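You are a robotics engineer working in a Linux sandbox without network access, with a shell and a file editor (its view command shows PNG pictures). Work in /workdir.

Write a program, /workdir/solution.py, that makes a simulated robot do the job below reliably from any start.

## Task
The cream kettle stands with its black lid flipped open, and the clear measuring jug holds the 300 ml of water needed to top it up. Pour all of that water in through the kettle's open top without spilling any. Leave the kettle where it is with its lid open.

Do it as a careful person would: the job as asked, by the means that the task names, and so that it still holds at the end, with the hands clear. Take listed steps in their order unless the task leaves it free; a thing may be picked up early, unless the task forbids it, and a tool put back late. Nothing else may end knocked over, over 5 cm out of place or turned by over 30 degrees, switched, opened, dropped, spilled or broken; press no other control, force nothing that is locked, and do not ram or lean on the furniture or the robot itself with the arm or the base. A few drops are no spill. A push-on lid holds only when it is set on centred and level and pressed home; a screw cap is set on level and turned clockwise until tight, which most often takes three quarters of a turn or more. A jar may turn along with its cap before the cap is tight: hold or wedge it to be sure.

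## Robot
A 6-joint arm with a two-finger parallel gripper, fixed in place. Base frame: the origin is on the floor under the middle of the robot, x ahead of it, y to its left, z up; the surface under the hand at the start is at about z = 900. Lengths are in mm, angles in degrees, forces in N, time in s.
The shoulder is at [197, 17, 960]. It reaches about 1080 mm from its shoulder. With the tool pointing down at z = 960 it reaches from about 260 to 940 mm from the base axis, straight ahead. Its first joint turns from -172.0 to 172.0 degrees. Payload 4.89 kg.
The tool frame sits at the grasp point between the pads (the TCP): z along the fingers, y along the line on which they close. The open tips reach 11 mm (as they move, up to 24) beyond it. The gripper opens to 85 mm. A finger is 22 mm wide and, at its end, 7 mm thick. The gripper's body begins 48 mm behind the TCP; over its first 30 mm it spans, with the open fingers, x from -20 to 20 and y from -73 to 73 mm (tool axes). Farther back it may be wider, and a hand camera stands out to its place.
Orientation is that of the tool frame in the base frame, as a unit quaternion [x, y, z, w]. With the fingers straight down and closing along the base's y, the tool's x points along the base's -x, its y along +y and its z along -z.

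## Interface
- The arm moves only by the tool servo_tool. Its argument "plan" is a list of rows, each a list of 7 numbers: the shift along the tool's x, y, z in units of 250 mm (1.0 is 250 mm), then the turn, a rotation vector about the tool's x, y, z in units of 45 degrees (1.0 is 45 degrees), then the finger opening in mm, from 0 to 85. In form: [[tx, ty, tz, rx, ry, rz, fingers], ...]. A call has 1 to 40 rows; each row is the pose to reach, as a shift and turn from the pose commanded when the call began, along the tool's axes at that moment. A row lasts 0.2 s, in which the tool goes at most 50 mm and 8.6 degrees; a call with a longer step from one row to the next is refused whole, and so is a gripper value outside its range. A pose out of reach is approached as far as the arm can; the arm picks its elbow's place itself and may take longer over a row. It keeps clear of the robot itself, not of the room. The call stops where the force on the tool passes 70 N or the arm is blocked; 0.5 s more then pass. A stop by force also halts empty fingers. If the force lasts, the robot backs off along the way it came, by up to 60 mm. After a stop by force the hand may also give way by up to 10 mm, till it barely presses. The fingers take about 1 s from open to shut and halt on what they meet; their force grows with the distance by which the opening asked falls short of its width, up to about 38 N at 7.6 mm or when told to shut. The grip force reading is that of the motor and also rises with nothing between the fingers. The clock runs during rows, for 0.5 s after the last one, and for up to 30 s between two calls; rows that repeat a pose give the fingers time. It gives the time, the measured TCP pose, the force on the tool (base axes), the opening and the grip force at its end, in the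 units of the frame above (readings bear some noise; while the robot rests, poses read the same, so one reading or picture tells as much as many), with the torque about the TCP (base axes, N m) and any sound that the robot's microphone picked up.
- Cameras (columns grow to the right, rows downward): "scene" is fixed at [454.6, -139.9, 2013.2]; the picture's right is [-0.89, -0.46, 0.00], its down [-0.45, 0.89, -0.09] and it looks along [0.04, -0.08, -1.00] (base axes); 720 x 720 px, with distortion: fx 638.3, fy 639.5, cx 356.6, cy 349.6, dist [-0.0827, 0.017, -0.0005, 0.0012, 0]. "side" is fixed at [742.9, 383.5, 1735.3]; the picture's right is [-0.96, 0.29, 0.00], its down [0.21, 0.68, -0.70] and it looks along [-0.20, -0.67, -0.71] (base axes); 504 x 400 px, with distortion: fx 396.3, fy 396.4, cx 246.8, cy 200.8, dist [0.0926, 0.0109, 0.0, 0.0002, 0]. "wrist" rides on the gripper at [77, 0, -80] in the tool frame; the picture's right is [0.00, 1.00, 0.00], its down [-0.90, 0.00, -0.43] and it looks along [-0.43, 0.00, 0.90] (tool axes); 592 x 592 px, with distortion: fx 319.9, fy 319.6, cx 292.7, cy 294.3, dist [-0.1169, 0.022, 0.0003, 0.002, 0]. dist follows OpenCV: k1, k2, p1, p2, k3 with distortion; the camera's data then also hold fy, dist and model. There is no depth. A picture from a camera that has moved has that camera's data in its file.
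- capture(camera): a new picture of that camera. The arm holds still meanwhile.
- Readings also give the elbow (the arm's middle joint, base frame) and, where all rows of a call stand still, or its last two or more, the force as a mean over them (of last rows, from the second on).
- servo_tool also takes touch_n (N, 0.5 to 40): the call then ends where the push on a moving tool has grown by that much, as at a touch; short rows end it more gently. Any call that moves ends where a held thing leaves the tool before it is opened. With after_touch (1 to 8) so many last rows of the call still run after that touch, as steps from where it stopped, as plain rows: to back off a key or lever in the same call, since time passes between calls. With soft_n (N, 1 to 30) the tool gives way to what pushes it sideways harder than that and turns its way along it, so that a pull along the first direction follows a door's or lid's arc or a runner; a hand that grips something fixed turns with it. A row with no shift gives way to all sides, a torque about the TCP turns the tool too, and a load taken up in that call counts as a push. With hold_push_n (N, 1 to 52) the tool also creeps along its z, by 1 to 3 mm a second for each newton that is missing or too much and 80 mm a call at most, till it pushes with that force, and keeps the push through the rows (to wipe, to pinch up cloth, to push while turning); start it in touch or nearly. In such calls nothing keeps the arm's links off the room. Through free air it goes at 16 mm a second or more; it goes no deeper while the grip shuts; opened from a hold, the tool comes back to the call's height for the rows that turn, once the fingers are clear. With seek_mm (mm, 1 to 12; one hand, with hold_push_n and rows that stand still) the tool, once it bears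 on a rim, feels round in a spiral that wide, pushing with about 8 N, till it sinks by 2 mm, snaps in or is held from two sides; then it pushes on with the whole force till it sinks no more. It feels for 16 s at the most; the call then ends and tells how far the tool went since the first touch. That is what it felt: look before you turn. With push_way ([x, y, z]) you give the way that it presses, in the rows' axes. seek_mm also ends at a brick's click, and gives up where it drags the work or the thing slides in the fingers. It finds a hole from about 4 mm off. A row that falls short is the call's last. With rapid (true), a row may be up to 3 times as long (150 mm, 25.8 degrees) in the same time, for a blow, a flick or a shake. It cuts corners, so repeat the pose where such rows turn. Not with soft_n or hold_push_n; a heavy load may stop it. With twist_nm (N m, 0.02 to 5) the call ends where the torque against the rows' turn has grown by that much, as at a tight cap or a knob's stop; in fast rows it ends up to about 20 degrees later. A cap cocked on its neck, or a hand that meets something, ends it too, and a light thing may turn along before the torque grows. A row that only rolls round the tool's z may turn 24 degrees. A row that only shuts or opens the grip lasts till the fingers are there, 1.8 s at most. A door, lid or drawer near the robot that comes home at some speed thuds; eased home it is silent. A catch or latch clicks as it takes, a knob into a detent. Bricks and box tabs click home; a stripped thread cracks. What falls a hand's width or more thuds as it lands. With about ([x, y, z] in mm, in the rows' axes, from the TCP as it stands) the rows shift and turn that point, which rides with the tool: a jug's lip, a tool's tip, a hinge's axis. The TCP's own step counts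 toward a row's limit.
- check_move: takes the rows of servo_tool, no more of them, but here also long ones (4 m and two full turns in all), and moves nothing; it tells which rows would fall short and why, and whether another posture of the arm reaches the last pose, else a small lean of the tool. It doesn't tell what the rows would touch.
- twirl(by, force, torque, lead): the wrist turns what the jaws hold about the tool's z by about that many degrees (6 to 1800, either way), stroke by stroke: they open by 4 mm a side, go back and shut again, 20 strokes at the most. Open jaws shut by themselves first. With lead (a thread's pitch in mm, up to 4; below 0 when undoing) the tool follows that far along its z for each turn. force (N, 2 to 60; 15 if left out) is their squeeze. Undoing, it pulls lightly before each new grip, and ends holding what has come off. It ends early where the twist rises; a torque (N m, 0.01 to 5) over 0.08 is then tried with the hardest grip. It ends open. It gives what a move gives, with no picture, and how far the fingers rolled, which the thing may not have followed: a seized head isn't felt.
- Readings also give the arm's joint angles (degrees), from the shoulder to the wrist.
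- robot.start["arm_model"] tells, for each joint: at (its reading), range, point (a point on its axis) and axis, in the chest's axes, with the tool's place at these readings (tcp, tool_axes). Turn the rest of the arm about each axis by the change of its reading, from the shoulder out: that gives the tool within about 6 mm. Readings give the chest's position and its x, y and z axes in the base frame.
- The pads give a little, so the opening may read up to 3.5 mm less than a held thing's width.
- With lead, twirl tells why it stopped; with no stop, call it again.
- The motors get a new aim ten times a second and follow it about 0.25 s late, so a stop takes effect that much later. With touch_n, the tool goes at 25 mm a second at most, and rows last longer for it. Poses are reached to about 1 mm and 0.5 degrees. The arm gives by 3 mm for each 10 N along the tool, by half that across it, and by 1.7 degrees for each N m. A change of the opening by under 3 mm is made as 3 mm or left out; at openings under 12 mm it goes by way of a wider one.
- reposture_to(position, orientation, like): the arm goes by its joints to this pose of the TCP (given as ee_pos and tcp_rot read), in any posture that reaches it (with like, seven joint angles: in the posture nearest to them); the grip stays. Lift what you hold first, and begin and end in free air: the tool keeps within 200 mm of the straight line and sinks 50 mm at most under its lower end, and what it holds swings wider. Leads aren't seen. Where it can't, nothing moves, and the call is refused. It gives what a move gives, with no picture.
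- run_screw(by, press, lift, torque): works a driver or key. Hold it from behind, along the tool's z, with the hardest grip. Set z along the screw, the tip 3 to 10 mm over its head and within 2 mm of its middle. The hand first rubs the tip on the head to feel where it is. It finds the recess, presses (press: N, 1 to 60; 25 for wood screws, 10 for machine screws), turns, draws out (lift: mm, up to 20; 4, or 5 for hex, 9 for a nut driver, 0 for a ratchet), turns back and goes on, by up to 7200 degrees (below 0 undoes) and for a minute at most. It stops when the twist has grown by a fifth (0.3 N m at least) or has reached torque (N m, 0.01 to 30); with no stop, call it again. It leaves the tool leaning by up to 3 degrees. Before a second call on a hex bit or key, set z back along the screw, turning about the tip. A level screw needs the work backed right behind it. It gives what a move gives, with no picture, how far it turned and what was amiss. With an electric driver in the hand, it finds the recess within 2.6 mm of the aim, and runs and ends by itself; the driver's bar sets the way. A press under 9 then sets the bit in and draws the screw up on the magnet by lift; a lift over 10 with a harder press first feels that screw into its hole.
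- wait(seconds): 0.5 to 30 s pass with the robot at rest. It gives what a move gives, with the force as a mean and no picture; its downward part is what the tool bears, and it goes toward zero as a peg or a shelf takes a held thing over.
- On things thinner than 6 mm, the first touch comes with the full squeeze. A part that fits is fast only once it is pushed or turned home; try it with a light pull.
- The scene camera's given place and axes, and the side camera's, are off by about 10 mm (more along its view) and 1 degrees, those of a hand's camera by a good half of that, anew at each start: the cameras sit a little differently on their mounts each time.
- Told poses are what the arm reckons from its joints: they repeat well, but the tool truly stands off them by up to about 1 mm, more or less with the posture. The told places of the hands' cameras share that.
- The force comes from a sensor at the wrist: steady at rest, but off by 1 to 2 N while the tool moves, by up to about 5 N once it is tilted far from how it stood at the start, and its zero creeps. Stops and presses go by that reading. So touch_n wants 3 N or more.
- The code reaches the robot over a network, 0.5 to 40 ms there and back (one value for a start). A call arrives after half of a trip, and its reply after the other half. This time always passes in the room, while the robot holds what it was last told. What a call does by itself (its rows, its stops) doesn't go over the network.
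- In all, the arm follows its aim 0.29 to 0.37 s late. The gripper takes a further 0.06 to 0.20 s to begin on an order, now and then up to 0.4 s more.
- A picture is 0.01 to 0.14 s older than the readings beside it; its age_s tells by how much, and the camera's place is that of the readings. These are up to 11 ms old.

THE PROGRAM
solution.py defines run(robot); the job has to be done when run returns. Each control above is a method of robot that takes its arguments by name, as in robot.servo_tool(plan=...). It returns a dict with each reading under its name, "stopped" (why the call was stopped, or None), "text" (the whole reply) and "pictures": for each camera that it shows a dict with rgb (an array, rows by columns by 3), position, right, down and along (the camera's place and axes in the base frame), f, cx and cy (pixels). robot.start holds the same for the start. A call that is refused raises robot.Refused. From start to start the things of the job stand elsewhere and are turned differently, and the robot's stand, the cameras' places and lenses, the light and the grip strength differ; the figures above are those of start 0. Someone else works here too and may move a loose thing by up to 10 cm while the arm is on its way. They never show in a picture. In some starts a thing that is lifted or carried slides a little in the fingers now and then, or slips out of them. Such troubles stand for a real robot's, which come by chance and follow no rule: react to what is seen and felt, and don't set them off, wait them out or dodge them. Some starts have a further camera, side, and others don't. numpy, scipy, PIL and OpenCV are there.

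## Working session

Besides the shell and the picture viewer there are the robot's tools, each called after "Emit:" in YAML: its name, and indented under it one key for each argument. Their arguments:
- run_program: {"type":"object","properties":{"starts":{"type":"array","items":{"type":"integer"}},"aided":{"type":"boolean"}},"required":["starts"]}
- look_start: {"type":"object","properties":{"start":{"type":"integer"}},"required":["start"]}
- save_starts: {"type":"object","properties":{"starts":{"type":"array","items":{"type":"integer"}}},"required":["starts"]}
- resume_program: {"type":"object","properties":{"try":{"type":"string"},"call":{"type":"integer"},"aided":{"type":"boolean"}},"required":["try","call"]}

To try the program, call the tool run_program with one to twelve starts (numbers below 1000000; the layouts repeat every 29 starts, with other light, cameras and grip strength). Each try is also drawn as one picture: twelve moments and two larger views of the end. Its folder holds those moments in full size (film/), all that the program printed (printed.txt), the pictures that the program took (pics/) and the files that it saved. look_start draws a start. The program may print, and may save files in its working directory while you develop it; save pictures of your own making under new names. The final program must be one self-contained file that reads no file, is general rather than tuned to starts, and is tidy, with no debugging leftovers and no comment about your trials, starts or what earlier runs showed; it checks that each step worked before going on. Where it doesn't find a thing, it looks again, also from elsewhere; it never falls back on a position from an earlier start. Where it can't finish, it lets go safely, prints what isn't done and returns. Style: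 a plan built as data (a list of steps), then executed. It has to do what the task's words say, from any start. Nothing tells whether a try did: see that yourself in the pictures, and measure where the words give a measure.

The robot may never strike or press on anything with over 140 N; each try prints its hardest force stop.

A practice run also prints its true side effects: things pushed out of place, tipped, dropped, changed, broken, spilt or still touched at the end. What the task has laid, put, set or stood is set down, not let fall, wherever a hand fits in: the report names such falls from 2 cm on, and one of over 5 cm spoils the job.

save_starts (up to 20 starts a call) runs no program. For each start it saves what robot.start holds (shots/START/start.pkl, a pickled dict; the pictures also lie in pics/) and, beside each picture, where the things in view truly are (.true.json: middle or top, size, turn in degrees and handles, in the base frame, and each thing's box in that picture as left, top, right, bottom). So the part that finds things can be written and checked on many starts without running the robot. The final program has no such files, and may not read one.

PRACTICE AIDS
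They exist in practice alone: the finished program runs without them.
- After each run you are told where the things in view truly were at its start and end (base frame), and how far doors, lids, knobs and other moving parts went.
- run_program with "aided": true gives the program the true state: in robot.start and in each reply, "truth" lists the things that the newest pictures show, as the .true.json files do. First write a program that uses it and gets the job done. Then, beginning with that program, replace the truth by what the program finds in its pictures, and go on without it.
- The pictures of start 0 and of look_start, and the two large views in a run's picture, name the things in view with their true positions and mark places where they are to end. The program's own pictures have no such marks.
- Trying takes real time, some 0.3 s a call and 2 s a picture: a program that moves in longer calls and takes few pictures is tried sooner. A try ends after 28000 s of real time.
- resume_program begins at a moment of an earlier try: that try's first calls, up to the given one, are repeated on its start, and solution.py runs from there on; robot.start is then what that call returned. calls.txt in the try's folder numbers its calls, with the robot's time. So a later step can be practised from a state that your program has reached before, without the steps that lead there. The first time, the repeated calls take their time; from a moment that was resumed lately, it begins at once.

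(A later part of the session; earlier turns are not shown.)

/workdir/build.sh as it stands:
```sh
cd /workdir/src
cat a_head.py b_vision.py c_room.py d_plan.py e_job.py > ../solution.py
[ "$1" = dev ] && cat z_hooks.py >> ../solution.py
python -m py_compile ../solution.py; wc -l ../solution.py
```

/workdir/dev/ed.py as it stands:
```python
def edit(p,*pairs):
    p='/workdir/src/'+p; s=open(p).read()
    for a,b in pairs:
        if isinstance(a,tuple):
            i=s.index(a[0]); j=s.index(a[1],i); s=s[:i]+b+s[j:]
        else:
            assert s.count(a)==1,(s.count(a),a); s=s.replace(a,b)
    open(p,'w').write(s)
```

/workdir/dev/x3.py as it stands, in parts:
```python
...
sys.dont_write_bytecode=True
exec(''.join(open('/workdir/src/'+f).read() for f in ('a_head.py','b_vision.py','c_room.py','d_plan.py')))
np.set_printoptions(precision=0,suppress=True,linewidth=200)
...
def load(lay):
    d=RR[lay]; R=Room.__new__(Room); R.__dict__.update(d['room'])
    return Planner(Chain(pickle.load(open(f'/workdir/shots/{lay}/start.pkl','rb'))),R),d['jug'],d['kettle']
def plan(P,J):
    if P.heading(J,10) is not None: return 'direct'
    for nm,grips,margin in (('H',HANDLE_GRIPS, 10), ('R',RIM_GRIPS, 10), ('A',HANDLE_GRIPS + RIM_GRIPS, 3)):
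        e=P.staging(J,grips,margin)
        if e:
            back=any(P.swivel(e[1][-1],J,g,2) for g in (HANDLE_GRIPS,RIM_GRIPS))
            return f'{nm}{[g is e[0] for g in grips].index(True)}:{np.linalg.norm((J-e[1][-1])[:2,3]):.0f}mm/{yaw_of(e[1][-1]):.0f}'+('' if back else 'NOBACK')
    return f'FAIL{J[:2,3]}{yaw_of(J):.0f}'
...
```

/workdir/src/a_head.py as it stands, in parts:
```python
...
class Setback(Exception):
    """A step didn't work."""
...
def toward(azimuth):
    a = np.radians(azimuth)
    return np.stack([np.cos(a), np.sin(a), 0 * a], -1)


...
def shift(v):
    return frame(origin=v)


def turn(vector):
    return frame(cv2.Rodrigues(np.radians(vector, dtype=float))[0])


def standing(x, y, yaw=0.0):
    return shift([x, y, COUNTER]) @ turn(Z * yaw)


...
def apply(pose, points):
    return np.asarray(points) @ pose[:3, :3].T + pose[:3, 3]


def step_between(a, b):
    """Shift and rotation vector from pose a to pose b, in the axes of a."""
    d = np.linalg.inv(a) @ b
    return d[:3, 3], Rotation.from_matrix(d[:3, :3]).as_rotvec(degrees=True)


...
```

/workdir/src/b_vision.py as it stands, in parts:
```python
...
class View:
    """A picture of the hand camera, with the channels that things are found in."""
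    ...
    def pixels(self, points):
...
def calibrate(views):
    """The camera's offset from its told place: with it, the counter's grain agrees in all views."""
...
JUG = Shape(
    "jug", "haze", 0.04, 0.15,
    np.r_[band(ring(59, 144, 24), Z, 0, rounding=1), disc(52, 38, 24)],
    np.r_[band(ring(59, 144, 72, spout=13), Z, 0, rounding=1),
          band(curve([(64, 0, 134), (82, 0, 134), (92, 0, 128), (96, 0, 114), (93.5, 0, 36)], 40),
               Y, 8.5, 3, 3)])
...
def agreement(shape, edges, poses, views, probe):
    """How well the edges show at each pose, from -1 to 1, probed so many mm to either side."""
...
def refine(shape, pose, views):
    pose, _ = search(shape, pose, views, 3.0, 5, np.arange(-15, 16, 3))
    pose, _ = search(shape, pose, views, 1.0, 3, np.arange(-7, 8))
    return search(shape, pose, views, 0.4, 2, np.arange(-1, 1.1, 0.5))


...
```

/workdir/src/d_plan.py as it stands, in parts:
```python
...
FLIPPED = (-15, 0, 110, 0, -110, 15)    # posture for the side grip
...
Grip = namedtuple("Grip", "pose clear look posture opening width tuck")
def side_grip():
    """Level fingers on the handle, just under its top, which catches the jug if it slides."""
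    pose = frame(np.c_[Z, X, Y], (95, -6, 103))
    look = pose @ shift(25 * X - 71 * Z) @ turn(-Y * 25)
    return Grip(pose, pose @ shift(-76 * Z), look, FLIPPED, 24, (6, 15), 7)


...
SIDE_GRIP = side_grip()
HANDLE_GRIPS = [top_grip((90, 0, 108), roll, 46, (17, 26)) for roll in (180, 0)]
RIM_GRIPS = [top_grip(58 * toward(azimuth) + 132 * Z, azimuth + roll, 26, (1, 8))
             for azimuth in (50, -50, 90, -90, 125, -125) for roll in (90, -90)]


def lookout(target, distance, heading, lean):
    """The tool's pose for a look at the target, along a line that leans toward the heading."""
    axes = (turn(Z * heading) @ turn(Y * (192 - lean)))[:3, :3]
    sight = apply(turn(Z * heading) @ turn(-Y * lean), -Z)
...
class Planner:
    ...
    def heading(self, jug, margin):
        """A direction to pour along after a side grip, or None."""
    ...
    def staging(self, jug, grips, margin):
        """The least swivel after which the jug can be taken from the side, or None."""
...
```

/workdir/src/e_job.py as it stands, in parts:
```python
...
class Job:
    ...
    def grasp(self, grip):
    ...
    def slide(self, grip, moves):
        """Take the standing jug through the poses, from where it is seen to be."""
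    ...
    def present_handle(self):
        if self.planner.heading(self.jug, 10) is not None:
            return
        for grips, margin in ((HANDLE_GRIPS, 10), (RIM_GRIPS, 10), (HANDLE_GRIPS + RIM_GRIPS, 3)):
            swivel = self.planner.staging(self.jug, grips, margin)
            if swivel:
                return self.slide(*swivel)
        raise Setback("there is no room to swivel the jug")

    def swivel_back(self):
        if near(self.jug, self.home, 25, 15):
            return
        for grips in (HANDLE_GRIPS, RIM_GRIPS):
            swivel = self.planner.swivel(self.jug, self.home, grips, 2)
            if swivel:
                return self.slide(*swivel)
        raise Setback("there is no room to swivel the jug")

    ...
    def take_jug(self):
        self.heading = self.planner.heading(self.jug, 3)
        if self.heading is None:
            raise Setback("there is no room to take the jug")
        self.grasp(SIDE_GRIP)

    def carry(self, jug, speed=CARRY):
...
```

```bash
cd /workdir/dev && python - <<'E'
from ed import edit
edit('d_plan.py',
('''    look = pose @ shift(25 * X - 71 * Z) @ turn(-Y * 25)
    return Grip(pose, pose @ shift(-76 * Z), look, FLIPPED, 24, (6, 15), 7)
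''','''    clear = pose @ shift(4 * X - 66 * Z) @ turn(-Y * 12)
    look = pose @ shift(25 * X - 71 * Z) @ turn(-Y * 25)
    return Grip(pose, clear, look, FLIPPED, 24, (6, 15), 7)
'''),
('''             for azimuth in (50, -50, 90, -90, 125, -125) for roll in (90, -90)]
''','''             for azimuth in (50, -50, 90, -90, 125, -125) for roll in (90, -90)]

# Top grips and the margin to keep off obstacles, from the best choice to the last resort.
CHOICES = [(HANDLE_GRIPS, 10), (RIM_GRIPS, 10),
           (HANDLE_GRIPS + RIM_GRIPS, 4), (HANDLE_GRIPS + RIM_GRIPS, 0)]
'''))
edit('e_job.py',
('''        for grips, margin in ((HANDLE_GRIPS, 10), (RIM_GRIPS, 10), (HANDLE_GRIPS + RIM_GRIPS, 3)):
            swivel = self.planner.staging(self.jug, grips, margin)
            if swivel:
                return self.slide(*swivel)
        raise Setback("there is no room to swivel the jug")
''','''        for grips, margin in CHOICES:
            swivel = self.planner.staging(self.jug, grips, margin)
            if swivel:
                return self.slide(*swivel)
        if self.planner.heading(self.jug, 0) is None:
            raise Setback("there is no room to swivel the jug")
'''),
('''        for grips in (HANDLE_GRIPS, RIM_GRIPS):
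            swivel = self.planner.swivel(self.jug, self.home, grips, 2)
''','''        for grips, margin in CHOICES:
            swivel = self.planner.swivel(self.jug, self.home, grips, margin)
'''),
('''        self.heading = self.planner.heading(self.jug, 3)
        if self.heading is None:
            raise Setback("there is no room to take the jug")
        self.grasp(SIDE_GRIP)
''','''        for margin in (10, 4, 0):
            self.heading = self.planner.heading(self.jug, margin)
            if self.heading is not None:
                return self.grasp(SIDE_GRIP)
        raise Setback("there is no room to take the jug")
'''))
s=open('x3.py').read()
s=s.replace("for nm,grips,margin in (('H',HANDLE_GRIPS, 10), ('R',RIM_GRIPS, 10), ('A',HANDLE_GRIPS + RIM_GRIPS, 3)):","for nm,(grips,margin) in zip('HRAZ',CHOICES):")
s=s.replace("back=any(P.swivel(e[1][-1],J,g,2) for g in (HANDLE_GRIPS,RIM_GRIPS))","back=next((n for n,(g,m) in zip('hraz',CHOICES) if P.swivel(e[1][-1],J,g,m)),'NOBACK')")
s=s.replace("+('' if back else 'NOBACK')","+back")
open('x3.py','w').write(s)
E
export OMP_NUM_THREADS=1; timeout 570 python x3.py 1 7 0,1,2,3,4,5,6,7,8,9,10,11,12,13,14 > /tmp/a.txt & timeout 570 python x3.py 2 7 15,16,17,18,19,20,21,22,23,24,25,26,27,28 > /tmp/b.txt; wait; cat /tmp/a.txt /tmp/b.txt | sed -E 's/mm\/-115//g; s/\(([0-4])s\)//g'
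```

```text
0 H1:90h H0:134h H0:42h A1:150a(6s) H0:120h H1:153h H0:30h
1 H1:95h H1:42h H1:30h H1:42h H1:153h H1:150h H1:134h
2 H0:108h H0:30h R0:150r H0:134h H0:67h H0:124h H0:108h
3 H0:85h H0:42h R3:120r H0:0h H0:30h R3:90r H0:95h
4 direct H0:90h H0:42h H0:60h H0:42h H0:60h direct
5 H0:90h H0:134h H0:67h H0:30h H0:42h H0:30h H0:150h
6 H0:60h H0:120h R0:67r H0:42h H0:0h H0:0h H0:30h
7 A0:0h R0:67r H0:85h H0:30h H0:85h R0:85r direct
8 H0:60h H0:120h direct direct A0:95h H0:85h A2:108r
9 H1:85h R1:67r R1:67r H1:95h H0:134h A1:42r H1:60h
10 H1:120h H0:60h R1:95r H0:85h H1:60h H0:150h H0:162h
11 H0:42h H0:90h H0:85h H0:85h H0:42h H0:124h H0:0h
12 H1:90h H1:95h H1:42h H1:127h H1:95h R5:175r H1:90h
13 H0:67h H0:30h R3:0r H0:30h H0:42h H0:108h H0:95h
14 H1:95h H1:30h H1:60h H1:30h H1:134h H1:67h H1:120h
15 H0:379h H0:323h H0:443h H0:323h A0:300h(5s) H0:402h Z4:285mm/-135z(9s)
16 A0:42h H0:67h R5:95r A2:134h H0:127h H0:108h H1:90h
17 H0:30h R3:67r R3:95r H0:85h H0:60h H0:30h H0:95h
18 H0:67h H0:67h H0:67h H0:0h H0:42h H0:0h R1:134r
19 H0:95h H0:162h H0:90h H0:60h R3:120r H0:67h R0:60r
20 H1:90h H1:60h H1:95h H1:60h H1:67h H1:108h H1:30h
21 H0:67h H0:95h H0:108h H0:85h H0:30h R0:150r H0:30h
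22 H1:162h H1:108h R2:192r H1:124h H1:108h H1:67h R2:212r
23 H1:67h H1:90h H1:67h H1:108h H1:67h H1:108h H1:124h
24 H0:67h A0:60a(5s) H0:30h H0:0h A0:60a R0:108r R0:127r
25 H0:30h H0:95h H0:30h H0:0h H0:60h H0:30h H0:30h
26 H0:30h H0:30h R3:67r H0:42h H0:67h R3:67r H0:108h
27 A1:67h H1:42h H1:30h A3:95h H1:127h H1:95h R2:134r
28 H1:30h H1:42h H1:30h H1:108h H1:30h H1:60h H1:60h
```

```bash
cd /workdir && sh build.sh && rm -rf __pycache__ && awk '{ if (length($0)>100) print FILENAME": "FNR": "length($0) }' solution.py
```

```text
941 ../solution.py
```

Emit:
run_program:
  starts: [240,241,242,243,244,245,246,247,248,249,250,251]

```text
start 240: the program ran to its end; ended at 269 s after 95 calls; force stops 0; side effects: none; picture: runs/019_start240/film.png
truly, at the start (base frame, mm): measuring jug middle [513.0, 4.0, 972.0], turned -120.0 degrees; kettle middle [693.0, -227.0, 1014.0], turned 45.0 degrees; kettle lid middle [708.0, -211.0, 1172.0], turned to 82.0 degrees (shut 0.0, open 82.0); mug middle [380.0, -158.0, 947.0], turned -115.0 degrees; mug middle [288.0, -250.0, 947.0], turned -140.0 degrees; bag of sugar middle [628.0, -379.0, 1569.0], turned 51.0 degrees
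truly, at the end (base frame, mm): measuring jug middle [514.0, 3.0, 972.0], turned -120.0 degrees; kettle middle [693.0, -227.0, 1014.0], turned 45.0 degrees; kettle lid middle [708.0, -211.0, 1172.0], turned to 81.8 degrees (shut 0.0, open 82.0); mug middle [380.0, -158.0, 947.0], turned -115.0 degrees
truly, parts that move: kettle lid turns from 0 (shut) to 82 (open) degrees: 82 at the start, 81.8 to 82 on the way, 81.8 at the end; toaster browning dial turns from 0 (shut) to 250 (open) degrees: 100 at the start, 100 to 100 on the way, 100 at the end; toaster lever slides from 0 (shut) to 76 (open) mm: -0 at the start, -0 to -0 on the way, -0 at the end; toaster cancel button slides from 0 (shut) to 2 (open) mm: -0 at the start, -0 to -0 on the way, -0 at the end; kettle switch turns from 0 (shut) to 14 (open) degrees: 0 at the start, 0 to 0 on the way, 0 at the end
Done: the water is in the kettle.

start 241: the program ran to its end; ended at 317 s after 103 calls; force stops 0; side effects: none; picture: runs/019_start241/film.png
truly, at the start (base frame, mm): measuring jug middle [570.0, -5.0, 972.0], turned 101.0 degrees; kettle middle [751.0, -212.0, 1014.0], turned 45.0 degrees; lid middle [453.0, -552.0, 1053.0], turned -135.0 degrees; mug middle [256.0, -326.0, 947.0], turned -165.0 degrees; mug middle [348.0, -234.0, 947.0], turned -140.0 degrees; bag of sugar middle [628.0, -379.0, 1569.0], turned 51.0 degrees; coffee jar middle [453.0, -552.0, 981.0], turned -135.0 degrees
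truly, at the end (base frame, mm): measuring jug middle [572.0, -7.0, 972.0], turned 101.0 degrees; kettle middle [751.0, -212.0, 1014.0], turned 45.0 degrees; mug middle [439.0, -142.0, 947.0], turned -115.0 degrees; kettle lid middle [766.0, -196.0, 1172.0], turned to 81.8 degrees (shut 0.0, open 82.0)
truly, parts that move: kettle lid turns from 0 (shut) to 82 (open) degrees: 82 at the start, 81.8 to 82 on the way, 81.8 at the end; toaster browning dial turns from 0 (shut) to 250 (open) degrees: 100 at the start, 100 to 100 on the way, 100 at the end; toaster lever slides from 0 (shut) to 76 (open) mm: -0 at the start, -0 to -0 on the way, -0 at the end; toaster cancel button slides from 0 (shut) to 2 (open) mm: -0 at the start, -0 to -0 on the way, -0 at the end; kettle switch turns from 0 (shut) to 14 (open) degrees: 0 at the start, 0 to 0 on the way, 0 at the end; microwave power dial turns from 0 (shut) to 180 (open) degrees: 180 at the start, 180 to 180 on the way, 180 at the end; microwave timer dial turns from 0 (shut) to 300 (open) degrees: 0 at the start, 0 to 0 on the way, 0 at the end
Done: the water is in the kettle.

start 242: the program ran to its end; ended at 371 s after 119 calls; force stops 0; side effects: none; picture: runs/019_start242/film.png
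truly, at the start (base frame, mm): measuring jug middle [657.0, -30.0, 972.0], turned 59.0 degrees; kettle middle [797.0, -187.0, 1014.0], turned 45.0 degrees; mug middle [485.0, -117.0, 947.0], turned -115.0 degrees
truly, at the end (base frame, mm): measuring jug middle [653.0, -31.0, 972.0], turned 57.0 degrees; kettle middle [796.0, -187.0, 1014.0], turned 45.0 degrees; mug middle [485.0, -117.0, 947.0], turned -115.0 degrees; mug middle [393.0, -209.0, 947.0], turned -140.0 degrees
truly, parts that move: kettle lid turns from 0 (shut) to 82 (open) degrees: 82 at the start, 81.8 to 82 on the way, 81.8 at the end; toaster lever slides from 0 (shut) to 76 (open) mm: -0 at the start, -0 to -0 on the way, -0 at the end; toaster browning dial turns from 0 (shut) to 250 (open) degrees: 100 at the start, 100 to 100 on the way, 100 at the end; toaster cancel button slides from 0 (shut) to 2 (open) mm: -0 at the start, -0 to -0 on the way, -0 at the end; kettle switch turns from 0 (shut) to 14 (open) degrees: 0 at the start, 0 to 0 on the way, 0 at the end; microwave timer dial turns from 0 (shut) to 300 (open) degrees: 0 at the start, 0 to 0 on the way, 0 at the end; microwave power dial turns from 0 (shut) to 180 (open) degrees: 180 at the start, 180 to 180 on the way, 180 at the end
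Couldn't swivel the jug's handle within reach: the jug isn't where it was.
Done: the water is in the kettle.

start 243: the program ran to its end; ended at 277 s after 97 calls; force stops 0; side effects: none; picture: runs/019_start243/film.png
truly, at the start (base frame, mm): measuring jug middle [649.0, 25.0, 972.0], turned -51.0 degrees; kettle middle [801.0, -189.0, 1014.0], turned 45.0 degrees
truly, at the end (base frame, mm): measuring jug middle [647.0, 24.0, 972.0], turned -50.0 degrees; kettle middle [801.0, -189.0, 1014.0], turned 45.0 degrees; mug middle [489.0, -119.0, 947.0], turned -115.0 degrees; mug middle [397.0, -212.0, 947.0], turned -140.0 degrees
truly, parts that move: kettle lid turns from 0 (shut) to 82 (open) degrees: 82 at the start, 81.8 to 82 on the way, 81.8 at the end; toaster browning dial turns from 0 (shut) to 250 (open) degrees: 100 at the start, 100 to 100 on the way, 100 at the end; toaster lever slides from 0 (shut) to 76 (open) mm: -0 at the start, -0 to -0 on the way, -0 at the end; toaster cancel button slides from 0 (shut) to 2 (open) mm: -0 at the start, -0 to -0 on the way, -0 at the end; kettle switch turns from 0 (shut) to 14 (open) degrees: 0 at the start, 0 to 0 on the way, 0 at the end
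Done: the water is in the kettle.

start 244: the program ran to its end; ended at 298 s after 98 calls; force stops 0; side effects: none; picture: runs/019_start244/film.png
truly, at the start (base frame, mm): measuring jug middle [637.0, -20.0, 972.0], turned 134.0 degrees; kettle middle [793.0, -197.0, 1014.0], turned 45.0 degrees; mug middle [389.0, -219.0, 947.0], turned -140.0 degrees; mug middle [297.0, -311.0, 947.0], turned -165.0 degrees; mug middle [481.0, -127.0, 947.0], turned -115.0 degrees
truly, at the end (base frame, mm): measuring jug middle [639.0, -19.0, 972.0], turned 136.0 degrees; kettle middle [793.0, -197.0, 1014.0], turned 45.0 degrees; mug middle [481.0, -127.0, 947.0], turned -115.0 degrees
truly, parts that move: kettle lid turns from 0 (shut) to 82 (open) degrees: 82 at the start, 81.8 to 82 on the way, 81.8 at the end; toaster lever slides from 0 (shut) to 76 (open) mm: -0 at the start, -0 to -0 on the way, -0 at the end; toaster browning dial turns from 0 (shut) to 250 (open) degrees: 100 at the start, 100 to 100 on the way, 100 at the end; toaster cancel button slides from 0 (shut) to 2 (open) mm: -0 at the start, -0 to -0 on the way, -0 at the end; kettle switch turns from 0 (shut) to 14 (open) degrees: 0 at the start, 0 to 0 on the way, 0 at the end
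Done: the water is in the kettle.

start 245: the program ran to its end; ended at 280 s after 95 calls; force stops 0; side effects: none; picture: runs/019_start245/film.png
truly, at the start (base frame, mm): measuring jug middle [586.0, -87.0, 972.0], turned -46.0 degrees; kettle middle [722.0, -268.0, 1014.0], turned 45.0 degrees; mug middle [227.0, -382.0, 947.0], turned -165.0 degrees; lid middle [488.0, -587.0, 1053.0], turned -135.0 degrees; mug middle [319.0, -290.0, 947.0], turned -140.0 degrees
truly, at the end (base frame, mm): measuring jug middle [590.0, -85.0, 972.0], turned -47.0 degrees; kettle middle [722.0, -268.0, 1014.0], turned 45.0 degrees; mug middle [410.0, -198.0, 947.0], turned -115.0 degrees
truly, parts that move: kettle lid turns from 0 (shut) to 82 (open) degrees: 82 at the start, 81.8 to 82 on the way, 81.8 at the end; toaster browning dial turns from 0 (shut) to 250 (open) degrees: 100 at the start, 100 to 100 on the way, 100 at the end; toaster lever slides from 0 (shut) to 76 (open) mm: -0 at the start, -0 to -0 on the way, -0 at the end; toaster cancel button slides from 0 (shut) to 2 (open) mm: -0 at the start, -0 to -0 on the way, -0 at the end; kettle switch turns from 0 (shut) to 14 (open) degrees: 0 at the start, 0 to 0 on the way, 0 at the end
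Done: the water is in the kettle.

start 246: the program ran to its end; ended at 293 s after 99 calls; force stops 0; side effects: none; picture: runs/019_start246/film.png
truly, at the start (base frame, mm): measuring jug middle [529.0, -4.0, 972.0], turned 142.0 degrees; kettle middle [754.0, -215.0, 1014.0], turned 45.0 degrees; mug middle [258.0, -329.0, 947.0], turned -165.0 degrees; mug middle [350.0, -237.0, 947.0], turned -140.0 degrees; lid middle [452.0, -552.0, 1053.0], turned -135.0 degrees; mug middle [442.0, -145.0, 947.0], turned -115.0 degrees
truly, at the end (base frame, mm): measuring jug middle [532.0, -4.0, 972.0], turned 143.0 degrees; kettle middle [754.0, -215.0, 1014.0], turned 45.0 degrees; mug middle [442.0, -145.0, 947.0], turned -115.0 degrees; kettle lid middle [769.0, -199.0, 1172.0], turned to 81.8 degrees (shut 0.0, open 82.0)
truly, parts that move: kettle lid turns from 0 (shut) to 82 (open) degrees: 82 at the start, 81.8 to 82 on the way, 81.8 at the end; toaster browning dial turns from 0 (shut) to 250 (open) degrees: 100 at the start, 100 to 100 on the way, 100 at the end; toaster lever slides from 0 (shut) to 76 (open) mm: -0 at the start, -0 to -0 on the way, -0 at the end; toaster cancel button slides from 0 (shut) to 2 (open) mm: -0 at the start, -0 to -0 on the way, -0 at the end; kettle switch turns from 0 (shut) to 14 (open) degrees: 0 at the start, 0 to 0 on the way, 0 at the end
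Done: the water is in the kettle.

start 247: the program ran to its end; ended at 311 s after 97 calls; force stops 0; side effects: none; picture: runs/019_start247/film.png
truly, at the start (base frame, mm): measuring jug middle [538.0, -263.0, 972.0], turned -112.0 degrees; kettle middle [777.0, -142.0, 1014.0], turned 45.0 degrees; mug middle [373.0, -165.0, 947.0], turned -140.0 degrees; bag of sugar middle [699.0, -308.0, 1569.0], turned 51.0 degrees; mug middle [281.0, -256.0, 947.0], turned -165.0 degrees; mug middle [465.0, -73.0, 947.0], turned -115.0 degrees
truly, at the end (base frame, mm): measuring jug middle [539.0, -262.0, 972.0], turned -111.0 degrees; kettle middle [777.0, -142.0, 1014.0], turned 45.0 degrees; mug middle [465.0, -73.0, 947.0], turned -115.0 degrees; mug middle [373.0, -165.0, 947.0], turned -140.0 degrees; kettle lid middle [792.0, -126.0, 1172.0], turned to 81.8 degrees (shut 0.0, open 82.0)
truly, parts that move: kettle lid turns from 0 (shut) to 82 (open) degrees: 82 at the start, 81.8 to 82 on the way, 81.8 at the end; kettle switch turns from 0 (shut) to 14 (open) degrees: 0 at the start, 0 to 0 on the way, 0 at the end; toaster browning dial turns from 0 (shut) to 250 (open) degrees: 100 at the start, 100 to 100 on the way, 100 at the end; toaster cancel button slides from 0 (shut) to 2 (open) mm: -0 at the start, -0 to -0 on the way, -0 at the end; toaster lever slides from 0 (shut) to 76 (open) mm: -0 at the start, -0 to -0 on the way, -0 at the end
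Done: the water is in the kettle.

start 248: the program ran to its end; ended at 292 s after 99 calls; force stops 0; side effects: none; picture: runs/019_start248/film.png
truly, at the start (base frame, mm): measuring jug middle [634.0, 53.0, 972.0], turned 39.0 degrees; kettle middle [779.0, -169.0, 1014.0], turned 45.0 degrees
truly, at the end (base frame, mm): measuring jug middle [634.0, 52.0, 972.0], turned 34.0 degrees; kettle middle [779.0, -169.0, 1014.0], turned 45.0 degrees; mug middle [467.0, -99.0, 947.0], turned -115.0 degrees; mug middle [374.0, -190.0, 947.0], turned -140.0 degrees; kettle lid middle [794.0, -153.0, 1172.0], turned to 81.8 degrees (shut 0.0, open 82.0)
truly, parts that move: kettle lid turns from 0 (shut) to 82 (open) degrees: 82 at the start, 81.8 to 82 on the way, 81.8 at the end; toaster browning dial turns from 0 (shut) to 250 (open) degrees: 100 at the start, 100 to 100 on the way, 100 at the end; toaster lever slides from 0 (shut) to 76 (open) mm: -0 at the start, -0 to -0 on the way, -0 at the end; toaster cancel button slides from 0 (shut) to 2 (open) mm: -0 at the start, -0 to -0 on the way, -0 at the end; kettle switch turns from 0 (shut) to 14 (open) degrees: 0 at the start, 0 to 0 on the way, 0 at the end; microwave timer dial turns from 0 (shut) to 300 (open) degrees: 0 at the start, 0 to 0 on the way, 0 at the end
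Done: the water is in the kettle.

start 249: the program ran to its end; ended at 283 s after 95 calls; force stops 0; side effects: none; picture: runs/019_start249/film.png
truly, at the start (base frame, mm): measuring jug middle [708.0, -4.0, 972.0], turned -47.0 degrees; kettle middle [832.0, -222.0, 1014.0], turned 45.0 degrees
truly, at the end (base frame, mm): measuring jug middle [709.0, -7.0, 972.0], turned -47.0 degrees; kettle middle [832.0, -222.0, 1014.0], turned 45.0 degrees; mug middle [520.0, -152.0, 947.0], turned -115.0 degrees
truly, parts that move: kettle lid turns from 0 (shut) to 82 (open) degrees: 82 at the start, 81.8 to 82 on the way, 81.8 at the end; toaster browning dial turns from 0 (shut) to 250 (open) degrees: 100 at the start, 100 to 100 on the way, 100 at the end; toaster lever slides from 0 (shut) to 76 (open) mm: -0 at the start, -0 to -0 on the way, -0 at the end; toaster cancel button slides from 0 (shut) to 2 (open) mm: -0 at the start, -0 to -0 on the way, -0 at the end; kettle switch turns from 0 (shut) to 14 (open) degrees: 0 at the start, 0 to 0 on the way, 0 at the end
Done: the water is in the kettle.

start 250: the program ran to its end; ended at 282 s after 99 calls; force stops 0; side effects: none; picture: runs/019_start250/film.png
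truly, at the start (base frame, mm): measuring jug middle [611.0, -38.0, 972.0], turned -140.0 degrees; kettle middle [809.0, -252.0, 1014.0], turned 45.0 degrees
truly, at the end (base frame, mm): measuring jug middle [611.0, -36.0, 972.0], turned -139.0 degrees; kettle middle [809.0, -252.0, 1014.0], turned 45.0 degrees; mug middle [497.0, -182.0, 947.0], turned -115.0 degrees
truly, parts that move: kettle lid turns from 0 (shut) to 82 (open) degrees: 82 at the start, 81.8 to 82 on the way, 81.8 at the end; toaster browning dial turns from 0 (shut) to 250 (open) degrees: 100 at the start, 100 to 100 on the way, 100 at the end; toaster lever slides from 0 (shut) to 76 (open) mm: -0 at the start, -0 to -0 on the way, -0 at the end; toaster cancel button slides from 0 (shut) to 2 (open) mm: -0 at the start, -0 to -0 on the way, -0 at the end; kettle switch turns from 0 (shut) to 14 (open) degrees: 0 at the start, 0 to 0 on the way, 0 at the end
Done: the water is in the kettle.

start 251: the program ran to its end; ended at 286 s after 95 calls; force stops 0; side effects: none; picture: runs/019_start251/film.png
truly, at the start (base frame, mm): measuring jug middle [582.0, 24.0, 972.0], turned -42.0 degrees; kettle middle [768.0, -152.0, 1014.0], turned 45.0 degrees; mug middle [272.0, -266.0, 947.0], turned -165.0 degrees; mug middle [364.0, -174.0, 947.0], turned -140.0 degrees; lid middle [523.0, -481.0, 1053.0], turned -135.0 degrees
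truly, at the end (base frame, mm): measuring jug middle [579.0, 26.0, 972.0], turned -42.0 degrees; kettle middle [768.0, -152.0, 1014.0], turned 45.0 degrees; mug middle [456.0, -82.0, 947.0], turned -115.0 degrees; kettle lid middle [782.0, -136.0, 1172.0], turned to 81.8 degrees (shut 0.0, open 82.0); mug middle [364.0, -174.0, 947.0], turned -140.0 degrees
truly, parts that move: kettle lid turns from 0 (shut) to 82 (open) degrees: 82 at the start, 81.8 to 82 on the way, 81.8 at the end; toaster browning dial turns from 0 (shut) to 250 (open) degrees: 100 at the start, 100 to 100 on the way, 100 at the end; toaster lever slides from 0 (shut) to 76 (open) mm: -0 at the start, -0 to -0 on the way, -0 at the end; toaster cancel button slides from 0 (shut) to 2 (open) mm: -0 at the start, -0 to -0 on the way, -0 at the end; kettle switch turns from 0 (shut) to 14 (open) degrees: 0 at the start, 0 to 0 on the way, 0 at the end
Done: the water is in the kettle.
```

```bash
cd /workdir && cat > dev/ba.py <<'E'
# before/after side views of the jug in unaided runs -> /tmp/a.png
import sys,glob,json,cv2,numpy as np
tiles=[]
for r in sorted(sum((glob.glob('/workdir/runs/'+p) for p in sys.argv[1:]),[])):
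    side=[]
    for f in sorted(glob.glob(r+'/pics/*_wrist.json')):
        c=json.load(open(f))
        if -0.85<c['along'][2]<-0.68 and c['position'][2]<1180: side.append(f[:-5]+'.png')
    ims=[cv2.resize(cv2.imread(f)[90:440,110:460],(235,235),interpolation=cv2.INTER_AREA) for f in (side[-2],side[-1])]
    t=np.hstack(ims); cv2.putText(t,r.split('start')[1],(4,18),0,0.6,(0,255,255),2); tiles.append(t)
while len(tiles)%3: tiles.append(0*tiles[0])
cv2.imwrite('/tmp/a.png',np.vstack([np.hstack(tiles[i:i+3]) for i in range(0,len(tiles),3)]))
E
python dev/ba.py '019*'; head -30 runs/019_start242/calls.txt | tr '\n' ';'; ls runs/019_start242/pics | grep wrist.png | tr '\n' ' '
```

```text
1 1.7 s servo_tool;2 3.1 s reposture_to;3 6.1 s servo_tool;4 6.2 s capture;5 10.4 s servo_tool;6 10.4 s capture;7 13.9 s servo_tool;8 13.9 s capture;9 23.8 s servo_tool;10 23.8 s capture;11 32.5 s servo_tool;12 34.5 s servo_tool;13 34.5 s capture;14 37.5 s servo_tool;15 40.4 s servo_tool;16 44.1 s reposture_to;17 47.5 s servo_tool;18 50.5 s servo_tool;19 50.5 s capture;20 53.1 s servo_tool;21 56.5 s servo_tool;22 58.1 s servo_tool;23 61.9 s reposture_to;24 64.9 s servo_tool;25 65.0 s capture;26 69.2 s servo_tool;27 69.2 s capture;28 72.7 s servo_tool;29 72.7 s capture;30 82.8 s servo_tool;000_wrist.png 005_wrist.png 007_wrist.png 010_wrist.png 013_wrist.png 017_wrist.png 026_wrist.png 034_wrist.png 037_wrist.png 039_wrist.png 042_wrist.png 046_wrist.png 055_wrist.png 073_wrist.png 081_wrist.png 094_wrist.png 114_wrist.png 128_wrist.png 129_wrist.png 136_wrist.png 151_wrist.png 
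```

View /tmp/a.png

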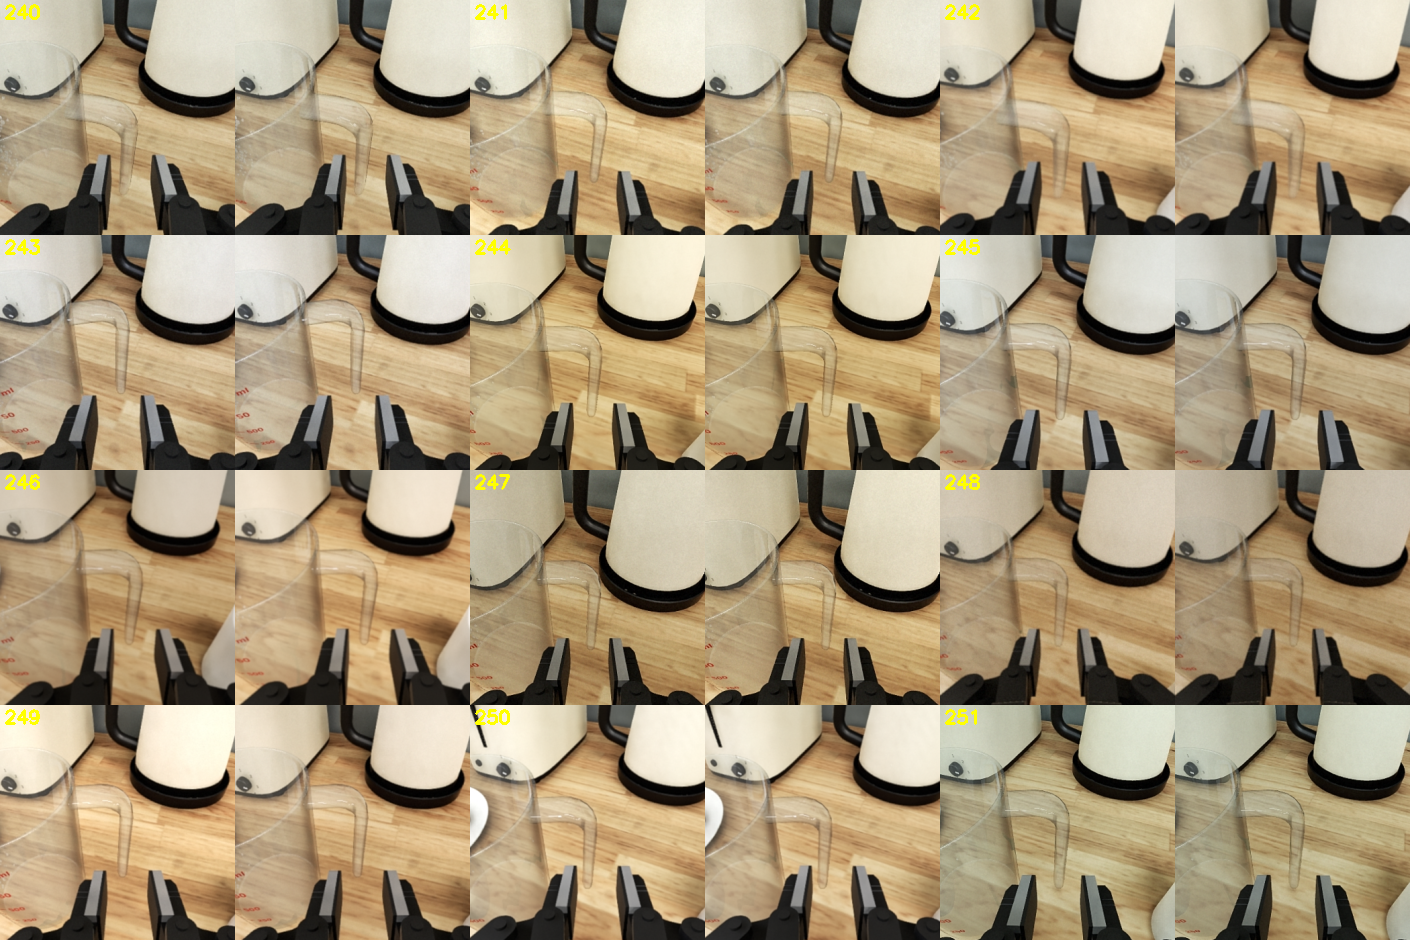

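View /workdir/runs/019_start242/film.png

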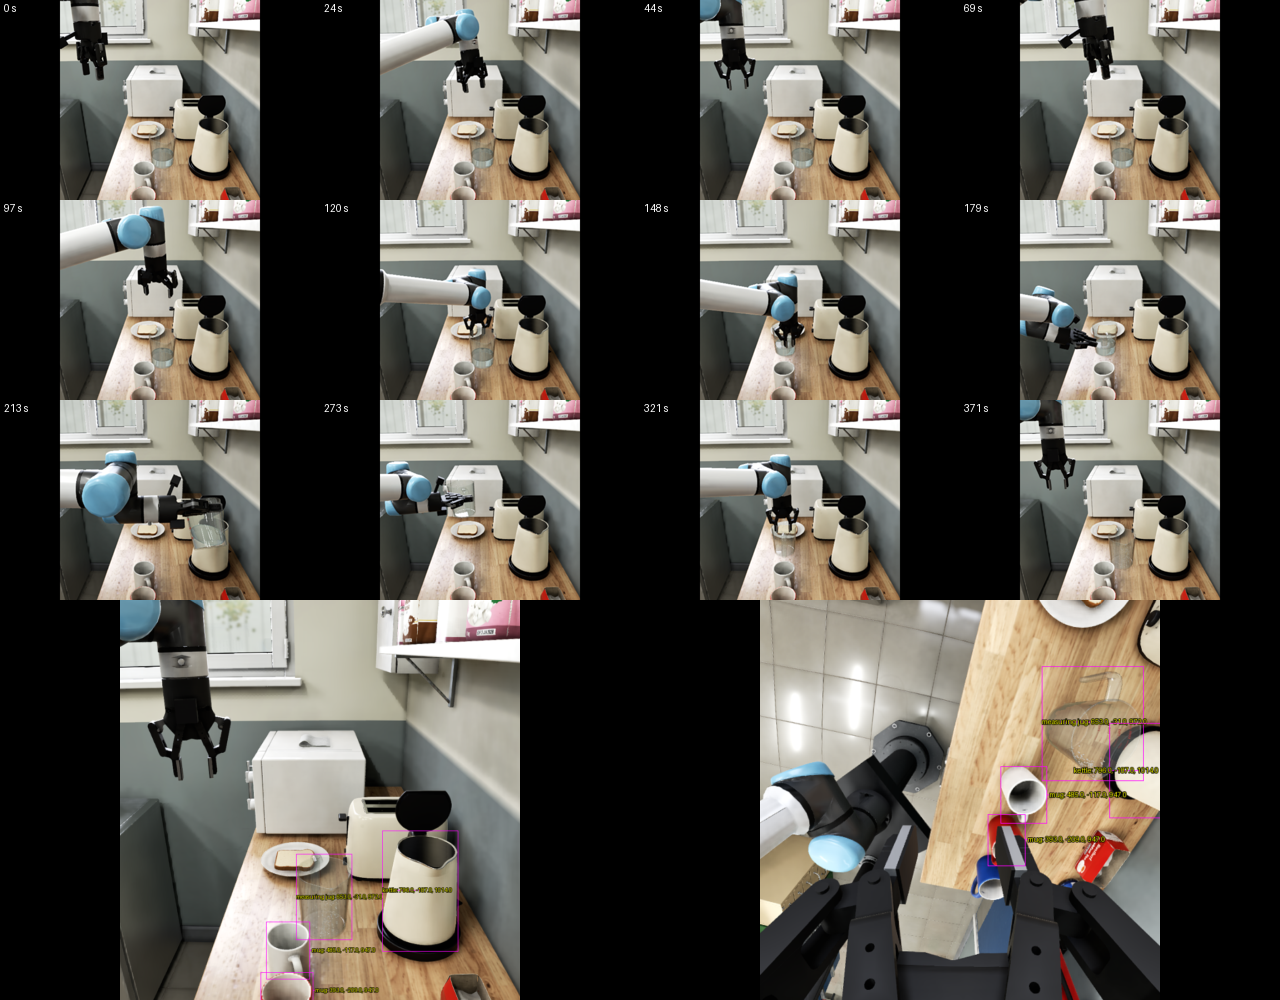

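```bash
cd /workdir && sed -i 's/\[90:440,110:460\]/[140:540,0:400]/; s/(side\[-2\],side\[-1\])/(side[-3],side[-1])/' dev/ba.py && python dev/ba.py '019*' && cat > dev/u1.py <<'E'
import sys,json,glob
sys.dont_write_bytecode=True
exec(''.join(open('/workdir/src/'+f).read() for f in ('a_head.py','b_vision.py','c_room.py','d_plan.py')))
np.set_printoptions(precision=1,suppress=True,linewidth=200)
def pic(r,n):
    f=f'/workdir/runs/{r}/pics/{n:03d}_wrist'; c=json.load(open(f+'.json')); c['rgb']=cv2.imread(f+'.png')[...,::-1].copy(); return c
E
cd dev && python - <<'E'
exec(open('u1.py').read())
r='019_start242'
V=[View(pic(r,n)) for n in (5,7,10,13,17)]; m=calibrate(V)
c=np.array([657,-30,0])-14.3*toward(59); T=standing(c[0],c[1],59)
def e(P): a,b=step_between(T,P); return np.r_[a[:2],b[2]]
J,s=refine(JUG,T,V[3:]); print('survey',e(J),s)
for n in (26,55):
    v=View(pic(r,n),m); P,s=refine(JUG,J,[v]); print(n,e(P),s,agreement(JUG,JUG.whole,[T],[v],1.2))
v=View(pic(r,26),m); im=pic(r,26)['rgb'][...,::-1].copy(); im2=im.copy()
P,s=refine(JUG,J,[v])
for pose,col in ((T,(0,255,0)),(P,(0,0,255))):
    for p in v.pixels(apply(pose,JUG.whole[:,:3])): cv2.circle(im2,tuple(int(x) for x in p),1,col,-1)
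cv2.imwrite('/tmp/b.png',np.hstack([im,im2]))
E
```

```text
survey [-0.5  0.9  2. ] 0.29414594006607636
26 [-0.7  1.9 -0.5] 0.19438643252744653 [0.1]
55 [ 1.3 -5.7  5. ] 0.15153260104644573 [0.1]
```

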